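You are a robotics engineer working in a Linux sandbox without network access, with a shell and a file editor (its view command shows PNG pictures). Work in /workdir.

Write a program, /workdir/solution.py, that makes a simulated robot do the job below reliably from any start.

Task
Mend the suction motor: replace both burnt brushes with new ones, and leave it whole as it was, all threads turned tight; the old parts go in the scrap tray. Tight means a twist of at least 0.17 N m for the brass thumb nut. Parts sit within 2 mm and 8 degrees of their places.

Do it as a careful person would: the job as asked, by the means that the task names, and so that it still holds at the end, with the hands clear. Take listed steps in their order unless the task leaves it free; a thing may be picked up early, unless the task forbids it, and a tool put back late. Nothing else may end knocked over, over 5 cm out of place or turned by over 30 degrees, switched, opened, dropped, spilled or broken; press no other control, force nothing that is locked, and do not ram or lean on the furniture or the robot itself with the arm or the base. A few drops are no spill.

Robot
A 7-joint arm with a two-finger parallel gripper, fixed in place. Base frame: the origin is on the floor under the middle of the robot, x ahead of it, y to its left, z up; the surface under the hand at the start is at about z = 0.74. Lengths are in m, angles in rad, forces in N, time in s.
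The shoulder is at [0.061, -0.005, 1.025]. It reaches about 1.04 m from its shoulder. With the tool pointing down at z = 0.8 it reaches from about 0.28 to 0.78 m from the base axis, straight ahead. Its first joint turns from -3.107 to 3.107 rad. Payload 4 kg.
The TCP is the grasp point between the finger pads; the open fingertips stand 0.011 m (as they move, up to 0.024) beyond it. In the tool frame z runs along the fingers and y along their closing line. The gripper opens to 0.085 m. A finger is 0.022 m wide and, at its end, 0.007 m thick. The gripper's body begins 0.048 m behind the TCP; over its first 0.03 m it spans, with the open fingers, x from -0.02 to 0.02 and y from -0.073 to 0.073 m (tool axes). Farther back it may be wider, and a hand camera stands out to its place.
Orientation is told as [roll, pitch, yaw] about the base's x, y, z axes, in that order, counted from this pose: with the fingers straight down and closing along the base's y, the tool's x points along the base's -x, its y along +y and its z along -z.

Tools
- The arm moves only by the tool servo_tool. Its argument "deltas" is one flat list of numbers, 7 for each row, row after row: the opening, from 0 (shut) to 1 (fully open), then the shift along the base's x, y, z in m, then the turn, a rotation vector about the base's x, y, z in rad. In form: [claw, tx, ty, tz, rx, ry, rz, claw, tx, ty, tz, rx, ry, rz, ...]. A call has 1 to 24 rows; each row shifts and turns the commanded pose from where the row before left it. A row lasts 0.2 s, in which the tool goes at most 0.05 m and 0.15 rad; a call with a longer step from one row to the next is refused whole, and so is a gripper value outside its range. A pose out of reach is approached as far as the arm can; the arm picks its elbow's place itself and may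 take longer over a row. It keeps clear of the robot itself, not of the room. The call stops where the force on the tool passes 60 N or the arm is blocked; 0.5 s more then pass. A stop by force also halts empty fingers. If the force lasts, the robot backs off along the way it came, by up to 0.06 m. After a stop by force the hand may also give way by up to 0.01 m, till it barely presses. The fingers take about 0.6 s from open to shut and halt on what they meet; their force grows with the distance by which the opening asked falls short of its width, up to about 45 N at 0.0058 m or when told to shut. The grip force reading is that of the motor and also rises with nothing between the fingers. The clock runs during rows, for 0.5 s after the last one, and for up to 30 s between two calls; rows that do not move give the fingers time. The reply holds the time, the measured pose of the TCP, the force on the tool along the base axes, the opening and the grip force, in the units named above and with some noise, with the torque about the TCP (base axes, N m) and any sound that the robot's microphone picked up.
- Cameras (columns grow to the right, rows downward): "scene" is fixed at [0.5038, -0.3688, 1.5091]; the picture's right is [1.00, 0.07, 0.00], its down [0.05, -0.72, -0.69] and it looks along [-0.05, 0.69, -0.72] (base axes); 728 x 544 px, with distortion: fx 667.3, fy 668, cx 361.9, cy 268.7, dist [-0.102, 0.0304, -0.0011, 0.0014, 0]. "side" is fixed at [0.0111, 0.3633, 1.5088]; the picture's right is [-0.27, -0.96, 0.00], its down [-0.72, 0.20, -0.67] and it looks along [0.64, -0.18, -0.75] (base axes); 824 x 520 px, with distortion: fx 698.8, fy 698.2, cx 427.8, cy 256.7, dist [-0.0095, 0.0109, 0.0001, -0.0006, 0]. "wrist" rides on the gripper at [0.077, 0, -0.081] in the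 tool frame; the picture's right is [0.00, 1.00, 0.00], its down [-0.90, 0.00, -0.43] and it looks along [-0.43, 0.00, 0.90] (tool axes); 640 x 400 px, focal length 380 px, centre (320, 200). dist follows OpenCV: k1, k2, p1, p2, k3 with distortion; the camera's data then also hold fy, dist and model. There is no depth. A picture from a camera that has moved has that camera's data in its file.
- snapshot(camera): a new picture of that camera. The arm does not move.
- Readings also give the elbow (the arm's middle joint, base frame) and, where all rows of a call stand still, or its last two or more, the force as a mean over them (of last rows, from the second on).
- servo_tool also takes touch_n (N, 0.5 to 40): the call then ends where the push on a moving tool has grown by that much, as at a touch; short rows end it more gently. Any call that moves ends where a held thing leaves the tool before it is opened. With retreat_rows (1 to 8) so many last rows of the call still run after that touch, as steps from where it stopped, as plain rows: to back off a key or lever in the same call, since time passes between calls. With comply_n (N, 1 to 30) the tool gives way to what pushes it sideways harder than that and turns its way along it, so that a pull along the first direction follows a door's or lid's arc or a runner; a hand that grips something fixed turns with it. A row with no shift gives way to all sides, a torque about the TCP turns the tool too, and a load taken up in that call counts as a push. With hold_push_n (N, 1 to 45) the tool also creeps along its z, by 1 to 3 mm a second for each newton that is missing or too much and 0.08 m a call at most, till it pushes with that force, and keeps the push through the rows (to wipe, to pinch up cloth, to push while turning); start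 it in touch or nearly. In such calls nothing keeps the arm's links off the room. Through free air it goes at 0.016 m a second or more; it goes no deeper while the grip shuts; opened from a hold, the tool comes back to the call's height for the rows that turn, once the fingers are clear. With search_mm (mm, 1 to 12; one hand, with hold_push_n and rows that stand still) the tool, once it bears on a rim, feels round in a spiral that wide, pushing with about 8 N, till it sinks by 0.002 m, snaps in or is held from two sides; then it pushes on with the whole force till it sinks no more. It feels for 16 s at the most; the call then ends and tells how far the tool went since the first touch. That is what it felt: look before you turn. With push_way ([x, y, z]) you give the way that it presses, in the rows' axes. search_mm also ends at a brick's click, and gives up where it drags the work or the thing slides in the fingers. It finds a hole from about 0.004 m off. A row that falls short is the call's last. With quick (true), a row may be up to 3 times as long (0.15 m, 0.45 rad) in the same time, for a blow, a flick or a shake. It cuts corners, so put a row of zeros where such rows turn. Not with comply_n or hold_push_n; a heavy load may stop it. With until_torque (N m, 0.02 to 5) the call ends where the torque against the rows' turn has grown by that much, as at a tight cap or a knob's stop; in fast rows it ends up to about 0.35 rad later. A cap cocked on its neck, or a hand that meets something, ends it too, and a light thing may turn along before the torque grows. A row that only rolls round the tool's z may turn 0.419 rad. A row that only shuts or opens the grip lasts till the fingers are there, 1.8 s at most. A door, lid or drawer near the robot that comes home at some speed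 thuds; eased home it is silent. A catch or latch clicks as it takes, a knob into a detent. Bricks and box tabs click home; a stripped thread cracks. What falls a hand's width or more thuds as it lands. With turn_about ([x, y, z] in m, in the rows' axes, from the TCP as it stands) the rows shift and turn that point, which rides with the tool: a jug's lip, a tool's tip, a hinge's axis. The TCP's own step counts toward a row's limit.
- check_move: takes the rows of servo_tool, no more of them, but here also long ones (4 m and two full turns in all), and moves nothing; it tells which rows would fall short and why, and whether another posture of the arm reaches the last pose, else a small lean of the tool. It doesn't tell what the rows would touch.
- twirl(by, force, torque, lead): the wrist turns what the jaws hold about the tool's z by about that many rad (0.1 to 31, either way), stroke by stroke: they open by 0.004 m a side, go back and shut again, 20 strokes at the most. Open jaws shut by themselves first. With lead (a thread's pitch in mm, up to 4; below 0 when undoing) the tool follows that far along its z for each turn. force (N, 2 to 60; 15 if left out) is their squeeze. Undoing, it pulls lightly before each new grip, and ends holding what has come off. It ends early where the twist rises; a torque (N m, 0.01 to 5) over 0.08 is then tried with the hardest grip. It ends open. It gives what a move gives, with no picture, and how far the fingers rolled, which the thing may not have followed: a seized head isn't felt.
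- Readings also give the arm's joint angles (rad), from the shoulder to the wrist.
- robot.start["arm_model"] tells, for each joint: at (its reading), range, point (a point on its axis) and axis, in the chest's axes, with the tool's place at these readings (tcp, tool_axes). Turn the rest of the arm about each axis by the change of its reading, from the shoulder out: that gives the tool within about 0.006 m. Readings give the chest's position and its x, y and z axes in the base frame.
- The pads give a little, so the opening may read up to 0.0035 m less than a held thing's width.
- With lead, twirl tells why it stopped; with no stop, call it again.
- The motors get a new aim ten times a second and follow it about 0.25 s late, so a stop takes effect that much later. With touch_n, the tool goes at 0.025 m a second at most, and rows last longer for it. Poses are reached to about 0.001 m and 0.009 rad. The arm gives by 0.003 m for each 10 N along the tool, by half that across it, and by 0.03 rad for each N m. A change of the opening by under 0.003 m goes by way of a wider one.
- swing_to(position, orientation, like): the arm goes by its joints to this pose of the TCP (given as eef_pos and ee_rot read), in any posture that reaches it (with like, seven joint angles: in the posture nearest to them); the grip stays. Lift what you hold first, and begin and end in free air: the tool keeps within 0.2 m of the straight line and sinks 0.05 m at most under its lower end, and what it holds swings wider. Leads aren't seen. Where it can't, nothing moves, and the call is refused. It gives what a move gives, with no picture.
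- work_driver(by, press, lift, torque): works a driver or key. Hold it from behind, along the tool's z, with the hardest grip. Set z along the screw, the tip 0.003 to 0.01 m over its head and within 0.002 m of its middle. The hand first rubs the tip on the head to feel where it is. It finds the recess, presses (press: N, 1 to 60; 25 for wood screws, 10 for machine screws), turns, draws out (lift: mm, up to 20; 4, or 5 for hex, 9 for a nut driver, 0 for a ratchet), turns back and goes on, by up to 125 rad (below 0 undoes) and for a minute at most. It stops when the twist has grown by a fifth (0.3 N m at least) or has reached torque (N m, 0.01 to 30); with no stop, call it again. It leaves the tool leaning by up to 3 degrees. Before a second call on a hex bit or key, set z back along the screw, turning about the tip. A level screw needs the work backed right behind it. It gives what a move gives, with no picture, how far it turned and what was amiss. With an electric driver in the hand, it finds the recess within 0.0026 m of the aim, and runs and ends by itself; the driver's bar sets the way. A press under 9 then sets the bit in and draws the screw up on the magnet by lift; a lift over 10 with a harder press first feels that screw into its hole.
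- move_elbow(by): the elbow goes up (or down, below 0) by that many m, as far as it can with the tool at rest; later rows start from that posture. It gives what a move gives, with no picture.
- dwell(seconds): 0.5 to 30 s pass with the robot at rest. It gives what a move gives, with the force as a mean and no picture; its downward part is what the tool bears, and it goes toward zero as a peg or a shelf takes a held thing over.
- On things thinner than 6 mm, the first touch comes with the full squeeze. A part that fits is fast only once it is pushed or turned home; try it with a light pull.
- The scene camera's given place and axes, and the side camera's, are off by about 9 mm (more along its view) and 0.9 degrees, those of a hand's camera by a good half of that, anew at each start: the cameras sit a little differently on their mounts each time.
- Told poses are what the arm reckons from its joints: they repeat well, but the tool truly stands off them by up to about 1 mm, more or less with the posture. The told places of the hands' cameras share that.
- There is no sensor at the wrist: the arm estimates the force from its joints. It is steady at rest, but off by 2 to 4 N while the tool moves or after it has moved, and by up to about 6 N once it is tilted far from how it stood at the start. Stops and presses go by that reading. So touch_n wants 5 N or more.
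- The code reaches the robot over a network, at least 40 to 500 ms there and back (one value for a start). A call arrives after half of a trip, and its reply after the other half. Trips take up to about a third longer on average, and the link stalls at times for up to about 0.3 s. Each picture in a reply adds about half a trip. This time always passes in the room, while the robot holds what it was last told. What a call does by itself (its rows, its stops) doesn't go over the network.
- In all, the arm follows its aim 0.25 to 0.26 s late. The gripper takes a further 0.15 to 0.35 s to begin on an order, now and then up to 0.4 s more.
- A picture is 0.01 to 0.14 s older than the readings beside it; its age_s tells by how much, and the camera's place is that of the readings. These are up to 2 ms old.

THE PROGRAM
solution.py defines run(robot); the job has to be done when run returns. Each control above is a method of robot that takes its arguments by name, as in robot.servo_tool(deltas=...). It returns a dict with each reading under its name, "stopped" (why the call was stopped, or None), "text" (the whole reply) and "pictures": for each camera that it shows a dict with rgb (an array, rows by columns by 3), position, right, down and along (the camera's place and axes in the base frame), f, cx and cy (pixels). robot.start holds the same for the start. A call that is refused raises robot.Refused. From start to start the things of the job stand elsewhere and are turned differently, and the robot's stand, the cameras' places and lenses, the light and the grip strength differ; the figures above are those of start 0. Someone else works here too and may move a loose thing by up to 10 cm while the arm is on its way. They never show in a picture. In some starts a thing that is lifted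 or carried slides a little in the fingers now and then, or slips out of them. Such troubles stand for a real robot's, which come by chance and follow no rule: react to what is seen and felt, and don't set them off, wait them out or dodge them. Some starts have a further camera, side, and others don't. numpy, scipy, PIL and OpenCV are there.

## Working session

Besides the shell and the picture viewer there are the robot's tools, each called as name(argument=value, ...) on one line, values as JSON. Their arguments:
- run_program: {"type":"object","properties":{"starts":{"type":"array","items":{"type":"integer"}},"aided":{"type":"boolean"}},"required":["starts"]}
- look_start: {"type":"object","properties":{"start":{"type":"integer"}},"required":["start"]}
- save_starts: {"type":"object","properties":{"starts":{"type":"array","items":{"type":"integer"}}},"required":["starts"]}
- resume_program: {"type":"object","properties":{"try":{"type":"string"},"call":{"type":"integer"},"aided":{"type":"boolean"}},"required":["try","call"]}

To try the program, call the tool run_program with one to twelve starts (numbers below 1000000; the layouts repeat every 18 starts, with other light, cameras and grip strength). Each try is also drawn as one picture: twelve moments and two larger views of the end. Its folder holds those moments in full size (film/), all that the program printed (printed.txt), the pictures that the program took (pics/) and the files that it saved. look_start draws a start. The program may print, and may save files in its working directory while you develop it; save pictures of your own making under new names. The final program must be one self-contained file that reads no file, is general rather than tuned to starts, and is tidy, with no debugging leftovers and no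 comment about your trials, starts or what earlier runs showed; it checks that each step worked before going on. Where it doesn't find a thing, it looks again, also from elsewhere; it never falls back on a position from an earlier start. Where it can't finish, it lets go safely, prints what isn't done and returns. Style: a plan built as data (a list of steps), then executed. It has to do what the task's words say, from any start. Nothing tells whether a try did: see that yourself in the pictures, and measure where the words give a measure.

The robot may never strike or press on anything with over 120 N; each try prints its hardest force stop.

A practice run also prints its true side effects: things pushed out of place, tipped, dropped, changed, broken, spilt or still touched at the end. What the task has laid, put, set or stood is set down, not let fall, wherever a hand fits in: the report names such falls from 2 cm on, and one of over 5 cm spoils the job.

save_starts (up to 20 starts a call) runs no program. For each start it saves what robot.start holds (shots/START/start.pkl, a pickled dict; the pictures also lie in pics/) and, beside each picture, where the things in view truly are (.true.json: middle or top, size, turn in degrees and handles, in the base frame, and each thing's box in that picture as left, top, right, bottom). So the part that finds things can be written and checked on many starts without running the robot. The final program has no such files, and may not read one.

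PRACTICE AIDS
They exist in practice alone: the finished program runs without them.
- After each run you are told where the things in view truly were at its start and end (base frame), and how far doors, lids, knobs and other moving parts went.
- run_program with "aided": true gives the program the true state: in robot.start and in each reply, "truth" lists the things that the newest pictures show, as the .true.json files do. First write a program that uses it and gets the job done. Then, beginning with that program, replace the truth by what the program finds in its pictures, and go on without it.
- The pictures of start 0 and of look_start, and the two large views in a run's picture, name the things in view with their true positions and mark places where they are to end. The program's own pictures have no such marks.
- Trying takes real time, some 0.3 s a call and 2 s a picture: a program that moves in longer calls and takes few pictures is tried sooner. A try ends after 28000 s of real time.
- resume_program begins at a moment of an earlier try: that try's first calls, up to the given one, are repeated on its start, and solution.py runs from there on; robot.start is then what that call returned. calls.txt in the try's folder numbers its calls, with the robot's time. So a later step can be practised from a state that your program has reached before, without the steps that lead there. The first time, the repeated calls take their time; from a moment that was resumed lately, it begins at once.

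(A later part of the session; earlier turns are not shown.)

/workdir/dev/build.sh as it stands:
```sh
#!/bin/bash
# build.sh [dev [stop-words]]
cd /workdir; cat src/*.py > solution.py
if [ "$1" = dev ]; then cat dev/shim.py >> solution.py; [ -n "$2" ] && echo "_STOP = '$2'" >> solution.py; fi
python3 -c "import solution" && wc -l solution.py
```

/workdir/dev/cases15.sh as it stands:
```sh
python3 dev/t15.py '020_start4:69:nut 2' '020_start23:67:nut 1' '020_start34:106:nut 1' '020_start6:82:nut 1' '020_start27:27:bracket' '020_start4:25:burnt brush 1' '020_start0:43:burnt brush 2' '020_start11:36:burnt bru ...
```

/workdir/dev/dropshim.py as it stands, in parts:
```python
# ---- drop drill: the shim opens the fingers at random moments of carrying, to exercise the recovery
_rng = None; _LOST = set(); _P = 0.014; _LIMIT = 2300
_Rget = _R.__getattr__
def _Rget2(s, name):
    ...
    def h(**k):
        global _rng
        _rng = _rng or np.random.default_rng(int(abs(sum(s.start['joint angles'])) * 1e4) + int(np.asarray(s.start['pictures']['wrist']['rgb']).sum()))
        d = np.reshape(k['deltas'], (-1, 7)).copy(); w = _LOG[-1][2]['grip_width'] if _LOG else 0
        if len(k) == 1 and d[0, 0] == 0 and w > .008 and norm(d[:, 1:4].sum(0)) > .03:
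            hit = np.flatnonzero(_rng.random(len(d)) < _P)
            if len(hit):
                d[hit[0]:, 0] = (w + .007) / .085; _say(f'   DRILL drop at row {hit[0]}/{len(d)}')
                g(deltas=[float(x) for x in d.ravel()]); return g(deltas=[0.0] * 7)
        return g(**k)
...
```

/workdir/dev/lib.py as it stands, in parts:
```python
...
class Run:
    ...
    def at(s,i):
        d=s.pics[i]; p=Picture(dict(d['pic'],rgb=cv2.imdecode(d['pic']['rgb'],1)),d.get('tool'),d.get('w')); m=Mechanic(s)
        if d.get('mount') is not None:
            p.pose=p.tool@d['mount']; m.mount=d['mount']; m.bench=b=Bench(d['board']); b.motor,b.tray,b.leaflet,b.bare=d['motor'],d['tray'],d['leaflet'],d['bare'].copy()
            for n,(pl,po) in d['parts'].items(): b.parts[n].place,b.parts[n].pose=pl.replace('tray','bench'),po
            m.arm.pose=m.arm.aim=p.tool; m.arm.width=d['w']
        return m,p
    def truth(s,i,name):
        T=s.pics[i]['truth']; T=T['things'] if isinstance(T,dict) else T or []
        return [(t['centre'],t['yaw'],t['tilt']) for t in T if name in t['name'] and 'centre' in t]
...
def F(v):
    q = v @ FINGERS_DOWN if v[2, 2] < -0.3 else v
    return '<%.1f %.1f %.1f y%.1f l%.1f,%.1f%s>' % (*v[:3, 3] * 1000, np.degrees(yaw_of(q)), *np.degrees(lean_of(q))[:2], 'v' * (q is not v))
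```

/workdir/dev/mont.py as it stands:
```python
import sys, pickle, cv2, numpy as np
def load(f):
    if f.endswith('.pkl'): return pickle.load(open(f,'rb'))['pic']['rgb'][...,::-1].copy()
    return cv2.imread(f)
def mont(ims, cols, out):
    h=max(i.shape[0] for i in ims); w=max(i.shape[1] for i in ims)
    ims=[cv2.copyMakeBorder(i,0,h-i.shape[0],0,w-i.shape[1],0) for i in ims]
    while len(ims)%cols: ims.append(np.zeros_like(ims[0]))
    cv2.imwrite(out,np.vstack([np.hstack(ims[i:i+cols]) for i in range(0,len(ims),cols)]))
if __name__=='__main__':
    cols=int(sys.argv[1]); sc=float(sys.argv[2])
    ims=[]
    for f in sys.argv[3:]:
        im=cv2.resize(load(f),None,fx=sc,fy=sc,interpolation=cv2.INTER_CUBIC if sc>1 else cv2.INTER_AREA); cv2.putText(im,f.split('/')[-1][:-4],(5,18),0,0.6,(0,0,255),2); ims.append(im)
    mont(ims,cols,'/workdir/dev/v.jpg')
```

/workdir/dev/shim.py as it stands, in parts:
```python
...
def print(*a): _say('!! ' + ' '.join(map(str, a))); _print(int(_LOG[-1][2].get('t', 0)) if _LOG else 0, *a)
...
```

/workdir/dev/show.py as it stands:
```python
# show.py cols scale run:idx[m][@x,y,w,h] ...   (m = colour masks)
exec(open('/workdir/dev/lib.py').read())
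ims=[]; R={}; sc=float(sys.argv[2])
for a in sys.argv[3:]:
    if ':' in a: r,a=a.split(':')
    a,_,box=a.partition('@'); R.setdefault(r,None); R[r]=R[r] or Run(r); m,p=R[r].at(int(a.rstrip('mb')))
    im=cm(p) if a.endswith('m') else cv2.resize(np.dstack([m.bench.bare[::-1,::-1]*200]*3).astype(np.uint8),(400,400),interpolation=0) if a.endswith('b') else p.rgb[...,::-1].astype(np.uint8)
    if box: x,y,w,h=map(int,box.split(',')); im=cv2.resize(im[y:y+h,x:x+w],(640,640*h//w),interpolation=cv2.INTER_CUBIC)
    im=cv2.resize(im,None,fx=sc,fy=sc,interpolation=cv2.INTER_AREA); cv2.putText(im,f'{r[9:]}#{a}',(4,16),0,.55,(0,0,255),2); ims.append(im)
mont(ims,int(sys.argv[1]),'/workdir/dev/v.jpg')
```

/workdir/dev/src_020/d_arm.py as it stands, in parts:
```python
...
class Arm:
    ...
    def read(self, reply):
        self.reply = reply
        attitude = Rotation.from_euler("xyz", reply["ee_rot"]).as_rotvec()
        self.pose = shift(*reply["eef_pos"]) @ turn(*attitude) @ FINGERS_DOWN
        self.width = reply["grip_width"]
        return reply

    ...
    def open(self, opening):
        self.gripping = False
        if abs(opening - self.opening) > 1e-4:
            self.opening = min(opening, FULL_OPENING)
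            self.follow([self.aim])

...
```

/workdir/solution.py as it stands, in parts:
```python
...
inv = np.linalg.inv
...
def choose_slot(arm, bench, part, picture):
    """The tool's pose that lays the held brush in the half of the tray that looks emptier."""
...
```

```bash
cd /workdir; python3 dev/show.py 3 0.8 020_start34:102 102m 103 020_start34:68 68m 020_start27:118; python3 - <<'E'
exec(open('/workdir/dev/lib.py').read())
R=Run('020_start34'); print(R.truth(102,'nut'),R.truth(103,'nut'),R.truth(67,'bracket'),R.truth(68,'bracket'))
E
```

```text
[([0.468, 0.483, 0.754], -1.0, 0), ([0.517, 0.465, 0.754], -125.0, 0)] [([0.468, 0.483, 0.754], -1.0, 0), ([0.517, 0.465, 0.754], -125.0, 0)] [([0.625, 0.164, 0.749], -70.0, 0)] [([0.565, 0.156, 0.75], -70.0, 0)]
```

View /workdir/dev/v.jpg

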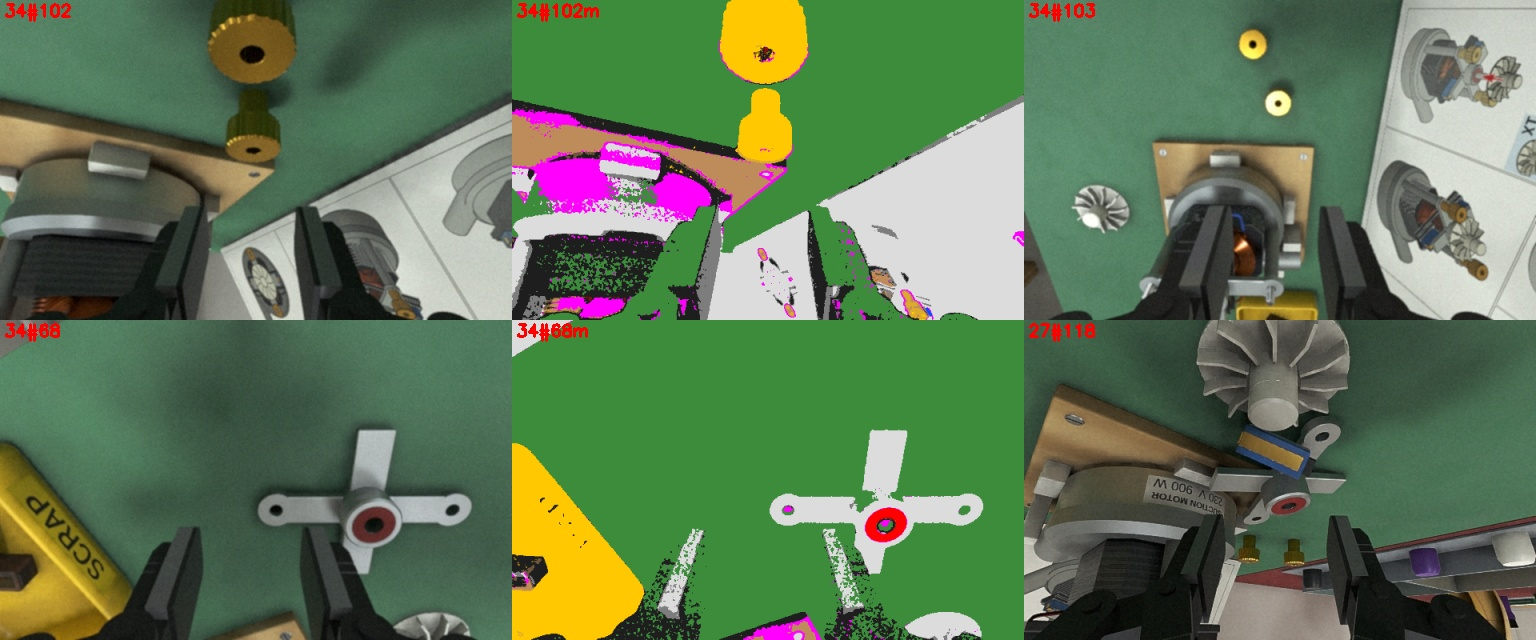

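```bash
cd /workdir; sed -i 's/_P = 0.014/_P = 0.012/; s/default_rng(int(abs/default_rng(7 + int(abs/' dev/dropshim.py; dev/build.sh dev; cat dev/dropshim.py >> solution.py; python3 -c "import solution"; cat > dev/troubles.sh <<'E'
for d in /workdir/runs/$1*; do echo $(basename $d) $(grep -c DRILL $d/trace.txt); grep '!!' $d/trace.txt | sed "s/!! Trouble with//; s/, its carbon toward the shaft//; s/ in the scrap tray//" | awk '{t=$1; $1=""; if ($0!=p) print "   " t substr($0,1,130); p=$0}' | grep -v -e ': lost' -e Done -e "${2:-@@}"; done
E
python3 - <<'E'
exec(open('/workdir/dev/lib.py').read())
R=Run('020_start2')
for i,d in enumerate(R.pics):
    if d.get('who',[''])[-1]=='scrap':
        m,p=R.at(i)
        for q in m.bench.at('hand'):
            t=choose_slot(m.arm,m.bench,q,p); print(F(t),F(inv(m.bench.tray)@t@q.pose))
E
```

```text
1763 solution.py
<553.0 -355.5 775.8 y-177.1 l0.0,0.0v> <-17.0 0.0 4.0 y-90.0 l0.1,-0.0>
<551.6 -361.8 776.8 y180.0 l0.0,0.0v> <-17.0 0.0 4.0 y90.0 l0.2,0.0>
```

run_program(starts=[0,2,3,4,6,11,14,23,25,28,33,35], aided=true)

```text
start 0: the program ran to its end; ended at 2301 s after 1225 calls; force stops 0; side effects: none; picture: runs/021_start0/film.png
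truly, at the start (base frame, m): blue carbon brush middle [0.425, 0.28, 0.748], turned 95.0 degrees; blue carbon brush middle [0.483, 0.317, 0.748], turned -92.0 degrees; end bracket middle [0.535, 0.238, 0.86], turned -45.0 degrees; brass thumb nut middle [0.568, 0.271, 0.869], turned -45.0 degrees; brass thumb nut middle [0.503, 0.206, 0.869], turned -45.0 degrees; white cooling fan middle [0.535, 0.238, 0.883], turned -45.0 degrees; burnt brush middle [0.558, 0.215, 0.842], turned -45.0 degrees; burnt brush middle [0.512, 0.261, 0.842], turned 135.0 degrees; scrap top [0.705, 0.147, 0.744], turned -45.0 degrees; suction motor middle [0.542, 0.245, 0.818], turned -45.0 degrees
truly, at the end (base frame, m): blue carbon brush middle [0.5, 0.318, 0.755], turned 146.0 degrees; blue carbon brush middle [0.546, 0.087, 0.748], turned 50.0 degrees; end bracket middle [0.535, 0.238, 0.86], turned -46.0 degrees; brass thumb nut middle [0.445, 0.359, 0.754], turned -2.0 degrees; brass thumb nut middle [0.502, 0.206, 0.874], turned 51.0 degrees; white cooling fan middle [0.434, 0.136, 0.752], turned -37.0 degrees; burnt brush middle [0.557, 0.215, 0.842], turned -46.0 degrees; burnt brush middle [0.512, 0.262, 0.842], turned 134.0 degrees; scrap top [0.705, 0.147, 0.744], turned -45.0 degrees; suction motor middle [0.541, 0.245, 0.818], turned -46.0 degrees; scrap tray middle [0.705, 0.147, 0.754], turned -45.0 degrees; motor leaflet middle [0.686, 0.429, 0.873], turned -45.0 degrees; valet caddy middle [0.249, 0.518, 0.756], turned -45.0 degrees
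GAVE UP bracket
GAVE UP burnt brush 1
GAVE UP burnt brush 2
GAVE UP new brush 1
GAVE UP new brush 2
cut short

start 2: the program ran to its end; ended at 1087 s after 571 calls; force stops 0; side effects: none; picture: runs/021_start2/film.png
truly, at the start (base frame, m): blue carbon brush middle [0.581, 0.022, 0.748], turned 44.0 degrees; blue carbon brush middle [0.445, -0.014, 0.748], turned 112.0 degrees; end bracket middle [0.497, -0.16, 0.86], turned -90.0 degrees; brass thumb nut middle [0.543, -0.16, 0.869], turned -90.0 degrees; brass thumb nut middle [0.451, -0.16, 0.869], turned -90.0 degrees; white cooling fan middle [0.497, -0.16, 0.883], turned -90.0 degrees; burnt brush middle [0.497, -0.193, 0.842], turned -90.0 degrees; burnt brush middle [0.497, -0.127, 0.842], turned 90.0 degrees; scrap top [0.552, -0.345, 0.744], turned -90.0 degrees; suction motor middle [0.507, -0.16, 0.818], turned -90.0 degrees
truly, at the end (base frame, m): blue carbon brush middle [0.361, -0.136, 0.748], turned 16.0 degrees; blue carbon brush middle [0.498, -0.128, 0.842], turned 90.0 degrees; end bracket middle [0.498, -0.16, 0.86], turned -91.0 degrees; brass thumb nut middle [0.543, -0.16, 0.869], turned -101.0 degrees; brass thumb nut middle [0.49, -0.343, 0.757], turned 44.0 degrees; white cooling fan middle [0.497, -0.16, 0.883], turned -91.0 degrees; burnt brush middle [0.554, -0.362, 0.752], turned -1.0 degrees; burnt brush middle [0.555, -0.329, 0.752], turned 178.0 degrees; scrap top [0.553, -0.345, 0.744], turned -90.0 degrees; scrap tray middle [0.553, -0.345, 0.754], turned -90.0 degrees; suction motor middle [0.507, -0.16, 0.818], turned -91.0 degrees; motor leaflet middle [0.741, -0.16, 0.873], turned -90.0 degrees
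GAVE UP nut 1
GAVE UP new brush 1

start 3: the program ran to its end; ended at 1477 s after 774 calls; force stops 0; side effects: mo burnt1 was dropped, not set down; mo burnt0 was dropped, not set down; picture: runs/021_start3/film.png
truly, at the start (base frame, m): blue carbon brush middle [0.623, 0.441, 0.748], turned 158.0 degrees; blue carbon brush middle [0.426, 0.579, 0.748], turned 80.0 degrees; end bracket middle [0.535, 0.38, 0.86], turned -45.0 degrees; brass thumb nut middle [0.568, 0.412, 0.869], turned -45.0 degrees; brass thumb nut middle [0.503, 0.347, 0.869], turned -45.0 degrees; white cooling fan middle [0.535, 0.38, 0.883], turned -45.0 degrees; burnt brush middle [0.558, 0.357, 0.842], turned -45.0 degrees; burnt brush middle [0.512, 0.403, 0.842], turned 135.0 degrees; scrap top [0.705, 0.288, 0.744], turned -45.0 degrees
truly, at the end (base frame, m): blue carbon brush middle [0.514, 0.402, 0.842], turned 134.0 degrees; blue carbon brush middle [0.556, 0.358, 0.842], turned -46.0 degrees; end bracket middle [0.536, 0.38, 0.86], turned -46.0 degrees; brass thumb nut middle [0.568, 0.412, 0.869], turned -98.0 degrees; brass thumb nut middle [0.502, 0.348, 0.869], turned -72.0 degrees; white cooling fan middle [0.535, 0.38, 0.883], turned -114.0 degrees; burnt brush middle [0.729, 0.272, 0.751], turned -110.0 degrees; burnt brush middle [0.684, 0.266, 0.752], turned 6.0 degrees; scrap top [0.705, 0.288, 0.744], turned -45.0 degrees; scrap tray middle [0.705, 0.288, 0.754], turned -45.0 degrees; suction motor middle [0.542, 0.387, 0.818], turned -46.0 degrees; motor leaflet middle [0.696, 0.557, 0.873], turned -45.0 degrees
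GAVE UP burnt brush 2

start 4: the program ran to its end; ended at 2300 s after 1002 calls; force stops 0; side effects: mo brush1 is still touched; picture: runs/021_start4/film.png
truly, at the start (base frame, m): blue carbon brush middle [0.093, 0.549, 0.748], turned 12.0 degrees; blue carbon brush middle [0.118, 0.378, 0.748], turned -66.0 degrees; end bracket middle [0.21, 0.497, 0.86], turned 0.0 degrees; brass thumb nut middle [0.21, 0.543, 0.869], turned 0.0 degrees; brass thumb nut middle [0.21, 0.451, 0.869], turned 0.0 degrees; white cooling fan middle [0.21, 0.497, 0.883], turned 0.0 degrees; burnt brush middle [0.243, 0.497, 0.842], turned 0.0 degrees; burnt brush middle [0.178, 0.497, 0.842], turned 180.0 degrees; scrap top [0.395, 0.552, 0.744], turned 0.0 degrees; suction motor middle [0.21, 0.506, 0.818], turned 0.0 degrees; valet caddy middle [-0.19, 0.492, 0.756], turned 0.0 degrees
truly, at the end (base frame, m): blue carbon brush middle [0.093, 0.549, 0.748], turned 12.0 degrees; blue carbon brush middle [0.242, 0.5, 0.863], turned 0.0 degrees; end bracket middle [0.21, 0.498, 0.861], turned 0.0 degrees; brass thumb nut middle [0.042, 0.526, 0.754], turned 43.0 degrees; brass thumb nut middle [0.031, 0.488, 0.754], turned 72.0 degrees; white cooling fan middle [0.21, 0.347, 0.752], turned -19.0 degrees; burnt brush middle [0.242, 0.498, 0.842], turned 0.0 degrees; burnt brush middle [0.177, 0.498, 0.842], turned 180.0 degrees; scrap top [0.395, 0.552, 0.744], turned 0.0 degrees; suction motor middle [0.21, 0.507, 0.818], turned 0.0 degrees; scrap tray middle [0.395, 0.552, 0.754], turned 0.0 degrees; motor leaflet middle [0.234, 0.729, 0.873], turned -2.0 degrees; valet caddy middle [-0.19, 0.492, 0.756], turned 0.0 degrees
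GAVE UP bracket
GAVE UP burnt brush 1
GAVE UP burnt brush 2
cut short

start 6: the program ran to its end; ended at 1007 s after 474 calls; force stops 0; side effects: none; picture: runs/021_start6/film.png
truly, at the start (base frame, m): blue carbon brush middle [0.402, 0.2, 0.748], turned -103.0 degrees; blue carbon brush middle [0.442, 0.284, 0.748], turned -105.0 degrees; end bracket middle [0.571, 0.274, 0.86], turned -45.0 degrees; brass thumb nut middle [0.603, 0.306, 0.869], turned -45.0 degrees; brass thumb nut middle [0.538, 0.241, 0.869], turned -45.0 degrees; white cooling fan middle [0.571, 0.274, 0.883], turned -45.0 degrees; burnt brush middle [0.594, 0.251, 0.842], turned -45.0 degrees; burnt brush middle [0.548, 0.297, 0.842], turned 135.0 degrees; scrap top [0.74, 0.182, 0.744], turned -45.0 degrees
truly, at the end (base frame, m): blue carbon brush middle [0.591, 0.252, 0.842], turned -46.0 degrees; blue carbon brush middle [0.549, 0.297, 0.842], turned 134.0 degrees; end bracket middle [0.57, 0.274, 0.86], turned -46.0 degrees; brass thumb nut middle [0.603, 0.306, 0.869], turned -87.0 degrees; brass thumb nut middle [0.537, 0.242, 0.869], turned -86.0 degrees; white cooling fan middle [0.57, 0.274, 0.883], turned -46.0 degrees; burnt brush middle [0.757, 0.171, 0.752], turned 45.0 degrees; burnt brush middle [0.73, 0.195, 0.752], turned 46.0 degrees; scrap top [0.74, 0.182, 0.744], turned -45.0 degrees; scrap tray middle [0.74, 0.182, 0.754], turned -45.0 degrees; suction motor middle [0.577, 0.28, 0.818], turned -46.0 degrees; motor leaflet middle [0.72, 0.45, 0.873], turned -44.0 degrees

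start 11: the program ran to its end; ended at 1961 s after 1031 calls; force stops 0; side effects: none; picture: runs/021_start11/film.png
truly, at the start (base frame, m): blue carbon brush middle [0.563, 0.117, 0.748], turned 68.0 degrees; blue carbon brush middle [0.376, -0.137, 0.748], turned 81.0 degrees; end bracket middle [0.497, -0.11, 0.86], turned -90.0 degrees; brass thumb nut middle [0.543, -0.11, 0.869], turned -90.0 degrees; brass thumb nut middle [0.451, -0.11, 0.869], turned -90.0 degrees; white cooling fan middle [0.497, -0.11, 0.883], turned -90.0 degrees; burnt brush middle [0.497, -0.143, 0.842], turned -90.0 degrees; burnt brush middle [0.497, -0.078, 0.842], turned 90.0 degrees; scrap top [0.552, -0.295, 0.744], turned -90.0 degrees; suction motor middle [0.506, -0.11, 0.818], turned -90.0 degrees; motor leaflet middle [0.724, -0.082, 0.873], turned -92.0 degrees; valet caddy middle [0.492, 0.29, 0.756], turned -90.0 degrees
truly, at the end (base frame, m): blue carbon brush middle [0.434, 0.007, 0.748], turned 87.0 degrees; blue carbon brush middle [0.436, -0.235, 0.748], turned -72.0 degrees; end bracket middle [0.497, -0.11, 0.86], turned -90.0 degrees; brass thumb nut middle [0.461, -0.007, 0.751], turned 68.0 degrees; brass thumb nut middle [0.451, -0.109, 0.869], turned 104.0 degrees; white cooling fan middle [0.397, -0.19, 0.755], turned 64.0 degrees; burnt brush middle [0.497, -0.142, 0.842], turned -90.0 degrees; burnt brush middle [0.497, -0.078, 0.842], turned 90.0 degrees; scrap top [0.552, -0.295, 0.744], turned -90.0 degrees; suction motor middle [0.506, -0.11, 0.818], turned -90.0 degrees; motor leaflet middle [0.724, -0.082, 0.873], turned -92.0 degrees; scrap tray middle [0.552, -0.295, 0.754], turned -90.0 degrees
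GAVE UP fan
GAVE UP bracket
GAVE UP burnt brush 1
GAVE UP burnt brush 2
GAVE UP new brush 1
GAVE UP new brush 2
GAVE UP nut 2

start 14: the program ran to its end; ended at 939 s after 400 calls; force stops 0; side effects: none; picture: runs/021_start14/film.png
truly, at the start (base frame, m): blue carbon brush middle [0.57, 0.485, 0.748], turned 28.0 degrees; blue carbon brush middle [0.569, 0.417, 0.748], turned 153.0 degrees; end bracket middle [0.641, 0.344, 0.86], turned -45.0 degrees; brass thumb nut middle [0.674, 0.377, 0.869], turned -45.0 degrees; brass thumb nut middle [0.609, 0.312, 0.869], turned -45.0 degrees; white cooling fan middle [0.641, 0.344, 0.883], turned -45.0 degrees; burnt brush middle [0.664, 0.321, 0.842], turned -45.0 degrees; burnt brush middle [0.618, 0.368, 0.842], turned 135.0 degrees; scrap top [0.718, 0.241, 0.744], turned -134.0 degrees
truly, at the end (base frame, m): blue carbon brush middle [0.663, 0.322, 0.842], turned -46.0 degrees; blue carbon brush middle [0.62, 0.367, 0.842], turned 134.0 degrees; end bracket middle [0.641, 0.344, 0.86], turned -46.0 degrees; brass thumb nut middle [0.674, 0.377, 0.869], turned -111.0 degrees; brass thumb nut middle [0.608, 0.313, 0.869], turned -54.0 degrees; white cooling fan middle [0.641, 0.345, 0.883], turned -46.0 degrees; burnt brush middle [0.731, 0.252, 0.752], turned -45.0 degrees; burnt brush middle [0.708, 0.225, 0.752], turned 141.0 degrees; scrap top [0.718, 0.241, 0.744], turned -134.0 degrees; suction motor middle [0.648, 0.351, 0.818], turned -46.0 degrees; scrap tray middle [0.718, 0.241, 0.754], turned -134.0 degrees; motor leaflet middle [0.814, 0.517, 0.873], turned -45.0 degrees

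start 23: the program ran to its end; ended at 1346 s after 650 calls; force stops 0; side effects: none; picture: runs/021_start23/film.png
truly, at the start (base frame, m): blue carbon brush middle [0.399, 0.329, 0.748], turned 176.0 degrees; blue carbon brush middle [0.444, 0.56, 0.748], turned -68.0 degrees; end bracket middle [0.535, 0.38, 0.86], turned -45.0 degrees; brass thumb nut middle [0.568, 0.412, 0.869], turned -45.0 degrees; brass thumb nut middle [0.503, 0.347, 0.869], turned -45.0 degrees; white cooling fan middle [0.535, 0.38, 0.883], turned -45.0 degrees; burnt brush middle [0.558, 0.357, 0.842], turned -45.0 degrees; burnt brush middle [0.512, 0.403, 0.842], turned 135.0 degrees; scrap top [0.705, 0.288, 0.744], turned -45.0 degrees
truly, at the end (base frame, m): blue carbon brush middle [0.556, 0.357, 0.842], turned -46.0 degrees; blue carbon brush middle [0.513, 0.402, 0.842], turned 134.0 degrees; end bracket middle [0.535, 0.38, 0.86], turned -45.0 degrees; brass thumb nut middle [0.568, 0.412, 0.869], turned -69.0 degrees; brass thumb nut middle [0.502, 0.348, 0.869], turned 121.0 degrees; white cooling fan middle [0.535, 0.38, 0.883], turned -46.0 degrees; burnt brush middle [0.719, 0.276, 0.751], turned -136.0 degrees; burnt brush middle [0.695, 0.306, 0.752], turned 43.0 degrees; scrap top [0.705, 0.288, 0.744], turned -45.0 degrees; scrap tray middle [0.705, 0.288, 0.754], turned -45.0 degrees; motor leaflet middle [0.713, 0.523, 0.873], turned -47.0 degrees; suction motor middle [0.541, 0.387, 0.818], turned -46.0 degrees

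start 25: the program ran to its end; ended at 1357 s after 546 calls; force stops 0; side effects: mo burnt0 was dropped, not set down; picture: runs/021_start25/film.png
truly, at the start (base frame, m): blue carbon brush middle [0.562, 0.138, 0.748], turned -17.0 degrees; blue carbon brush middle [0.392, 0.362, 0.748], turned -14.0 degrees; end bracket middle [0.606, 0.309, 0.86], turned -45.0 degrees; brass thumb nut middle [0.638, 0.342, 0.869], turned -45.0 degrees; brass thumb nut middle [0.573, 0.277, 0.869], turned -45.0 degrees; white cooling fan middle [0.606, 0.309, 0.883], turned -45.0 degrees; burnt brush middle [0.629, 0.286, 0.842], turned -45.0 degrees; burnt brush middle [0.583, 0.332, 0.842], turned 135.0 degrees; scrap top [0.776, 0.217, 0.744], turned -45.0 degrees; valet caddy middle [0.319, 0.588, 0.756], turned -45.0 degrees
truly, at the end (base frame, m): blue carbon brush middle [0.628, 0.287, 0.842], turned -46.0 degrees; blue carbon brush middle [0.585, 0.332, 0.842], turned 135.0 degrees; end bracket middle [0.607, 0.31, 0.86], turned -46.0 degrees; brass thumb nut middle [0.639, 0.342, 0.869], turned 58.0 degrees; brass thumb nut middle [0.573, 0.277, 0.869], turned -87.0 degrees; white cooling fan middle [0.606, 0.31, 0.883], turned -90.0 degrees; burnt brush middle [0.732, 0.224, 0.751], turned 81.0 degrees; burnt brush middle [0.788, 0.206, 0.752], turned -134.0 degrees; scrap top [0.776, 0.217, 0.744], turned -45.0 degrees; scrap tray middle [0.776, 0.217, 0.754], turned -45.0 degrees; motor leaflet middle [0.778, 0.465, 0.873], turned -43.0 degrees; suction motor middle [0.613, 0.316, 0.818], turned -46.0 degrees
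GAVE UP burnt brush 1

start 28: the program ran to its end; ended at 1067 s after 498 calls; force stops 0; side effects: none; picture: runs/021_start28/film.png
truly, at the start (base frame, m): blue carbon brush middle [0.428, 0.398, 0.748], turned -100.0 degrees; blue carbon brush middle [0.566, 0.395, 0.748], turned -44.0 degrees; end bracket middle [0.606, 0.238, 0.86], turned -45.0 degrees; brass thumb nut middle [0.638, 0.271, 0.869], turned -45.0 degrees; brass thumb nut middle [0.573, 0.206, 0.869], turned -45.0 degrees; white cooling fan middle [0.606, 0.238, 0.883], turned -45.0 degrees; burnt brush middle [0.629, 0.215, 0.842], turned -45.0 degrees; burnt brush middle [0.583, 0.261, 0.842], turned 135.0 degrees; scrap top [0.776, 0.147, 0.744], turned -45.0 degrees
truly, at the end (base frame, m): blue carbon brush middle [0.584, 0.261, 0.842], turned 134.0 degrees; blue carbon brush middle [0.627, 0.216, 0.842], turned -46.0 degrees; end bracket middle [0.725, 0.047, 0.749], turned 20.0 degrees; brass thumb nut middle [0.639, 0.271, 0.869], turned -55.0 degrees; brass thumb nut middle [0.572, 0.207, 0.869], turned 28.0 degrees; white cooling fan middle [0.605, 0.239, 0.883], turned -46.0 degrees; burnt brush middle [0.79, 0.137, 0.752], turned 48.0 degrees; burnt brush middle [0.766, 0.162, 0.752], turned -136.0 degrees; scrap top [0.776, 0.147, 0.744], turned -45.0 degrees; scrap tray middle [0.776, 0.147, 0.754], turned -45.0 degrees; motor leaflet middle [0.776, 0.389, 0.873], turned -44.0 degrees; suction motor middle [0.612, 0.245, 0.818], turned -46.0 degrees
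GAVE UP bracket

start 33: the program ran to its end; ended at 1266 s after 523 calls; force stops 0; side effects: mo burnt0 was dropped, not set down; mo burnt1 was dropped, not set down; picture: runs/021_start33/film.png
truly, at the start (base frame, m): blue carbon brush middle [0.492, 0.504, 0.748], turned -58.0 degrees; blue carbon brush middle [0.384, 0.487, 0.748], turned -134.0 degrees; end bracket middle [0.571, 0.415, 0.86], turned -45.0 degrees; brass thumb nut middle [0.603, 0.448, 0.869], turned -45.0 degrees; brass thumb nut middle [0.538, 0.383, 0.869], turned -45.0 degrees; white cooling fan middle [0.571, 0.415, 0.883], turned -45.0 degrees; burnt brush middle [0.594, 0.392, 0.842], turned -45.0 degrees; burnt brush middle [0.548, 0.438, 0.842], turned 135.0 degrees; scrap top [0.74, 0.323, 0.744], turned -45.0 degrees; suction motor middle [0.577, 0.422, 0.818], turned -45.0 degrees
truly, at the end (base frame, m): blue carbon brush middle [0.55, 0.438, 0.842], turned 134.0 degrees; blue carbon brush middle [0.593, 0.393, 0.842], turned -46.0 degrees; end bracket middle [0.571, 0.416, 0.86], turned -46.0 degrees; brass thumb nut middle [0.604, 0.448, 0.869], turned -92.0 degrees; brass thumb nut middle [0.538, 0.384, 0.869], turned -44.0 degrees; white cooling fan middle [0.571, 0.416, 0.883], turned -77.0 degrees; burnt brush middle [0.678, 0.451, 0.747], turned -14.0 degrees; burnt brush middle [0.755, 0.315, 0.752], turned -134.0 degrees; scrap top [0.74, 0.323, 0.744], turned -45.0 degrees; scrap tray middle [0.74, 0.323, 0.754], turned -45.0 degrees; suction motor middle [0.578, 0.422, 0.818], turned -46.0 degrees; motor leaflet middle [0.724, 0.61, 0.873], turned -46.0 degrees
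GAVE UP burnt brush 1

start 35: the program ran to its end; ended at 1059 s after 544 calls; force stops 0; side effects: none; picture: runs/021_start35/film.png
truly, at the start (base frame, m): blue carbon brush middle [0.507, 0.151, 0.748], turned -121.0 degrees; blue carbon brush middle [0.564, 0.452, 0.748], turned -49.0 degrees; end bracket middle [0.5, 0.344, 0.86], turned -45.0 degrees; brass thumb nut middle [0.532, 0.377, 0.869], turned -45.0 degrees; brass thumb nut middle [0.467, 0.312, 0.869], turned -45.0 degrees; white cooling fan middle [0.5, 0.344, 0.883], turned -45.0 degrees; burnt brush middle [0.523, 0.321, 0.842], turned -45.0 degrees; burnt brush middle [0.477, 0.368, 0.842], turned 135.0 degrees; scrap top [0.67, 0.253, 0.744], turned -45.0 degrees
truly, at the end (base frame, m): blue carbon brush middle [0.479, 0.367, 0.842], turned 134.0 degrees; blue carbon brush middle [0.521, 0.323, 0.842], turned -46.0 degrees; end bracket middle [0.5, 0.345, 0.86], turned -46.0 degrees; brass thumb nut middle [0.441, 0.459, 0.754], turned 43.0 degrees; brass thumb nut middle [0.467, 0.313, 0.869], turned -73.0 degrees; white cooling fan middle [0.399, 0.248, 0.752], turned -45.0 degrees; burnt brush middle [0.684, 0.242, 0.752], turned 46.0 degrees; burnt brush middle [0.66, 0.267, 0.752], turned -135.0 degrees; scrap top [0.67, 0.253, 0.744], turned -45.0 degrees; scrap tray middle [0.67, 0.253, 0.754], turned -45.0 degrees; suction motor middle [0.507, 0.352, 0.818], turned -46.0 degrees; motor leaflet middle [0.656, 0.534, 0.873], turned -45.0 degrees
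GAVE UP nut 2
GAVE UP fan
```

```bash
cd /workdir; for s in 0 4 11; do bash dev/troubles.sh 021_start$s | head -6; done; for s in 2 3; do bash dev/troubles.sh 021_start$s slipped; done; python3 dev/landed.py 021 | grep FAIL | cut -c1-150
```

```text
021_start0 18
   359.5 'lift the end bracket off': the part slipped out of the fingers
   432.2 'lift the end bracket off': the part is not to be seen
   473.0 'lift the first burnt brush out': the fingers did not shut on the part
   537.1 'lift the second burnt brush out': the fingers did not shut on the part
   644.6 'fit the first new brush': the part slipped out of the fingers
021_start4 6
   376.0 'lift the end bracket off': the part slipped out of the fingers
   481.4 'lift the end bracket off': the part is no longer where it was
   1152.8 'lift the first burnt brush out': the fingers did not shut on the part
   1225.2 'lift the second burnt brush out': the fingers did not shut on the part
   1603.2 'fit the first new brush': the part does not go in
021_start11 13
   50.9 'pull the fan off': the part slipped out of the fingers
   90.1 'pull the fan off': the part is not to be seen
   103.8 'undo the first thumb nut': the fingers met something on their way down
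   222.1 'undo the first thumb nut': the part slipped out of the fingers
   411.9 'lift the end bracket off': the part slipped out of the fingers
021_start2 4
   196.1 'undo the first thumb nut': there is no room for the hand round the part
   758.7 'fit the first new brush': the arm was stopped on its way: out of reach
021_start23 7
021_start25 4
   496.7 'lay the first burnt brush': the fingers did not shut on the part
   508.7 'lay the first burnt brush': there is no room for the hand round the part
021_start28 3
   420.5 'lift the end bracket off': the part is not to be seen
021_start3 13
   665.5 'lay the second burnt brush': the fingers did not shut on the part
   789.6 'lay the second burnt brush': the fingers did not shut on the part
   798.7 'lay the second burnt brush': there is no room for the hand round the part
   987.9 'put the end bracket back': the part is no longer where it was
021_start33 4
   535.5 'lay the first burnt brush': the part is not to be seen
021_start35 5
   984.7 'screw the second thumb nut tight': the arm was stopped on its way: out of reach
   1005.8 'push the fan home': the arm was stopped on its way: out of reach
021_start0 359 new brush 2 from [-109.  -46.    1.] -> (21, [([-108.0, -47.0, 8.0], 0)]) | next 72 FAIL
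021_start0 644 new brush 2 from [-109.  -46.    1.] -> (55, [([-107.0, -47.0, 8.0], 0), ([35.0, -0.0, 124.0], 0)]) | next 993 FAIL
021_start0 776 new brush 2 from [-108.  -47.    1.] -> (71, [([-107.0, -48.0, 8.0], 0), ([129.0, -53.0, 8.0], 0)]) | next 862 FAIL
021_start0 862 new brush 2 from [-108.  -46.    1.] -> (82, [([-107.0, -48.0, 8.0], 0), ([95.0, -124.0, 7.0], 90)]) | next 775 FAIL
021_start0 1160 new brush 2 from [-108.  -47.    1.] -> (118, [([-107.0, -48.0, 8.0], 0), ([172.0, -29.0, 8.0], 0)]) | next 477 FAIL
021_start0 1293 new brush 2 from [-108.  -47.    1.] -> (133, [([-107.0, -48.0, 8.0], 0), ([81.0, -130.0, 8.0], 0)]) | next 345 FAIL
021_start0 1462 new brush 2 from [-108.  -47.    1.] -> (150, [([-107.0, -49.0, 8.0], 0), ([80.0, -139.0, 8.0], 0)]) | next 176 FAIL
021_start0 1638 new brush 2 from [-108.  -47.    1.] -> (169, [([-107.0, -48.0, 8.0], 0), ([131.0, -53.0, 8.0], 0)]) | next 0 FAIL
021_start0 1663 fan from [   0. -145.    0.] -> (171, [([1.0, -144.0, 12.0], 0)]) | next 547 FAIL
021_start0 1689 fan from [   0. -145.    0.] -> (176, [([1.0, -144.0, 12.0], 0)]) | next 521 FAIL
021_start0 1716 fan from [   0. -145.    0.] -> (181, [([1.0, -144.0, 12.0], 0)]) | next 494 FAIL
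021_start0 1930 fan from [   2. -144.    0.] -> (204, [([3.0, -143.0, 12.0], 0)]) | next 280 FAIL
021_start0 1960 fan from [   2. -144.    0.] -> (209, [([3.0, -143.0, 12.0], 0)]) | next 251 FAIL
021_start0 2134 fan from [   1. -144.    0.] -> (229, [([2.0, -143.0, 12.0], 0)]) | next 76 FAIL
021_start0 2179 fan from [   1. -144.    0.] -> (236, [([2.0, -143.0, 12.0], 0)]) | next 32 FAIL
021_start0 2211 fan from [   1. -144.    0.] -> (241, [([2.0, -143.0, 12.0], 0)]) | next 0 FAIL
021_start0 2242 fan from [   1. -144.    0.] -> (243, [([2.0, -143.0, 12.0], 0)]) | next 7756 FAIL
021_start11 50 new brush 2 from [-230.   67.    0.] -> (9, [([-226.0, 67.0, 8.0], 0)]) | next 39 FAIL
021_start11 411 new brush 2 from [-230.   68.    0.] -> (39, [([-226.0, 67.0, 8.0], 0)]) | next 159 FAIL
021_start11 934 new brush 2 from [-229.   67.    0.] -> (93, [([-226.0, 66.0, 8.0], 0), ([126.0, -62.0, 8.0], 0)]) | next 14 FAIL
021_start11 1112 nut 1 from [-127.   26.    0.] -> (112, [([-126.0, 26.0, 14.0], 0)]) | next 546 FAIL
021_start11 1193 nut 1 from [-127.   26.    0.] -> (123, [([-126.0, 26.0, 14.0], 0)]) | next 466 FAIL
021_start11 1281 nut 1 from [-127.   26.    0.] -> (134, [([-139.0, 36.0, 10.0], 73)]) | next 377 FAIL
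021_start11 1410 nut 1 from [-127.   26.    0.] -> (148, [([-139.0, 36.0, 10.0], 73)]) | next 248 FAIL
021_start11 1465 nut 1 from [-127.   26.    0.] -> (157, [([-139.0, 36.0, 10.0], 73)]) | next 193 FAIL
021_start11 1577 nut 1 from [-127.   26.    0.] -> (168, [([-139.0, 36.0, 10.0], 73)]) | next 81 FAIL
021_start11 1659 nut 1 from [-127.   26.    0.] -> (178, [([-139.0, 36.0, 10.0], 73)]) | next 0 FAILTraceback (most recent call last):
  File "/workdir/dev/landed.py", line 10, in <module>
    m,p=R.at(i); b=m.bench; n,q=max(((n,q) for n,q in b.parts.items() if q.place=='bench' and q.pose is not None),key=lambda x:x[1].pose[2,3])
                                ~~~^^^^^^^^^^^^^^^^^^^^^^^^^^^^^^^^^^^^^^^^^^^^^^^^^^^^^^^^^^^^^^^^^^^^^^^^^^^^^^^^^^^^^^^^^^^^^^^^^^^^^^^^^^^
ValueError: max() iterable argument is empty
```

```bash
cd /workdir; T(){ awk -v a=$2 -v b=$3 '$1>=a && $1<=b' runs/021_start$1/trace.txt | grep -v -e identified -e 'look_round' -e 'see_anywhere  -> False' | cut -c1-${4:-170}; echo; }; T 2 735 765 | head -30; T 35 965 990 | head -22
```

```text
 735.1 see_anywhere <300.9 74.8 748.4 y22.3 l83.3,34.1> -> True cpu2.2
 735.1 choose_grasp  -> <305.9 57.3 769.4 y112.3 l34.2,14.0v> 0.0355
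 743.0 pic#110 call 405 pick_up w=44.7 elbow 1.31
 743.0 see_loose <301.2 76.6 746.8 y22.3 l83.3,34.1> -> 
 743.0 choose_grasp  -> <306.2 59.1 767.8 y112.3 l34.2,14.0v> 0.0355
 746.0 feel <306.2 59.1 767.8 y112.3 l34.2,14.0v><306.1 59.6 767.9 y112.3 l34.1,14.1v>  -> True
 749.8 feel <306.2 59.1 780.8 y112.3 l34.2,14.0v><306.2 59.1 780.7 y112.1 l34.0,13.9v>  -> True
 749.8 pic#111 call 410 lift w=36.0 elbow 1.28
 749.8 measure_held  -> 0.87 <-2.0 -2.0 26.7 y89.8 l0.0,-53.2v>
 749.8 choose_parking  -> <359.7 -116.4 764.5 y98.7 l-51.4,-7.9v>
 756.6 pic#112 call 413 park w=36.0 elbow 1.41
 756.6 measure_held  -> 0.82 <-2.0 -2.0 26.8 y89.9 l0.1,-53.4v>
 756.6 choose_parking  -> <359.7 -116.3 764.5 y98.7 l-51.4,-7.9v>
 758.7    call 414 [0.3603, -0.1169, 0.8747] out of reach, approached as far as the arm can: row 5 (row 5: joint 1, 7 at its end (1 is 
 758.7 !! Trouble with 'fit the first new brush, its carbon toward the shaft': the arm was stopped on its way: out of reach
 758.7 choose_parking  -> <359.7 -116.3 764.5 y98.7 l-51.4,-7.9v>
 761.7 pic#113 call 417 park w=36.0 elbow 1.41
 761.7 measure_held  -> 0.84 <-2.1 -2.0 26.8 y89.9 l0.2,-53.4v>
 761.7 choose_parking  -> <359.7 -116.3 764.5 y98.7 l-51.4,-7.9v>
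 763.8    call 418 [0.3609, -0.117, 0.8766] out of reach, approached as far as the arm can: row 5 (row 5: joint 1, 7 at its end (1 is 
 763.8 !! Trouble with 'fit the first new brush, its carbon toward the shaft': the arm was stopped on its way: out of reach
 763.8 choose_parking  -> <359.7 -116.3 764.5 y98.7 l-51.4,-7.9v>

 965.0 see_anywhere <455.2 427.4 741.9 y6.1 l0.0,0.0> -> True
 965.0 choose_grasp  -> <455.2 427.4 780.6 y-113.9 l0.0,0.0v> 0.0226
 971.4 pic#90 call 483 pick_up w=31.9 elbow 1.15
 971.4 see_loose <454.9 427.0 740.0 y6.1 l0.0,0.0> -> 
 971.4 choose_grasp  -> <454.9 427.0 778.7 y-113.9 l0.0,0.0v> 0.0226
 975.4 feel <454.9 427.0 778.7 y-113.9 l0.0,0.0v><455.2 426.9 778.9 y-114.1 l0.1,0.2v>  -> True
 979.2 feel <454.9 427.0 797.7 y-113.9 l-0.0,-0.0v><454.8 427.0 797.9 y-114.0 l0.2,0.1v>  -> True
 979.2 pic#91 call 488 lift w=22.8 elbow 1.14
 979.2 measure_held  -> 0.93 <-0.1 0.1 38.6 y-120.0 l0.0,-0.0v>
 984.7    call 490 [0.4951, 0.4007, 0.9601] out of reach, approached as far as the arm can: row 8 (row 8: joint 6, 7 at its end (1 is 
 984.7 !! Trouble with 'screw the second thumb nut tight': the arm was stopped on its way: out of reach
 985.6    call 491 [0.4956, 0.3997, 0.96] out of reach, approached as far as the arm can: row 1 (row 1: joint 6, 7 at its end (1 is 
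 985.6 !! Trouble with 'screw the second thumb nut tight': the arm was stopped on its way: out of reach
 986.4    call 492 [0.4946, 0.3986, 0.9597] out of reach, approached as far as the arm can: row 1 (row 1: joint 6, 7 at its end (1 is 
 986.4 !! Trouble with 'screw the second thumb nut tight': the arm was stopped on its way: out of reach
 987.2    call 493 [0.495, 0.3981, 0.9595] out of reach, approached as far as the arm can: row 1 (row 1: joint 6, 7 at its end (1 is 
 987.2 !! Trouble with 'screw the second thumb nut tight': the arm was stopped on its way: out of reach
 987.2 == let go safely
 987.2 choose_parking  -> <452.2 470.5 778.7 y-158.5 l0.0,0.0v>
 989.2 pic#92 call 495 park w=22.8 elbow 1.16
 989.2 measure_held  -> 0.96 <-0.0 0.2 38.5 y-120.0 l-0.0,0.0v>
 989.2 choose_parking  -> <440.1 458.5 778.5 y-129.7 l0.0,0.0v>
```

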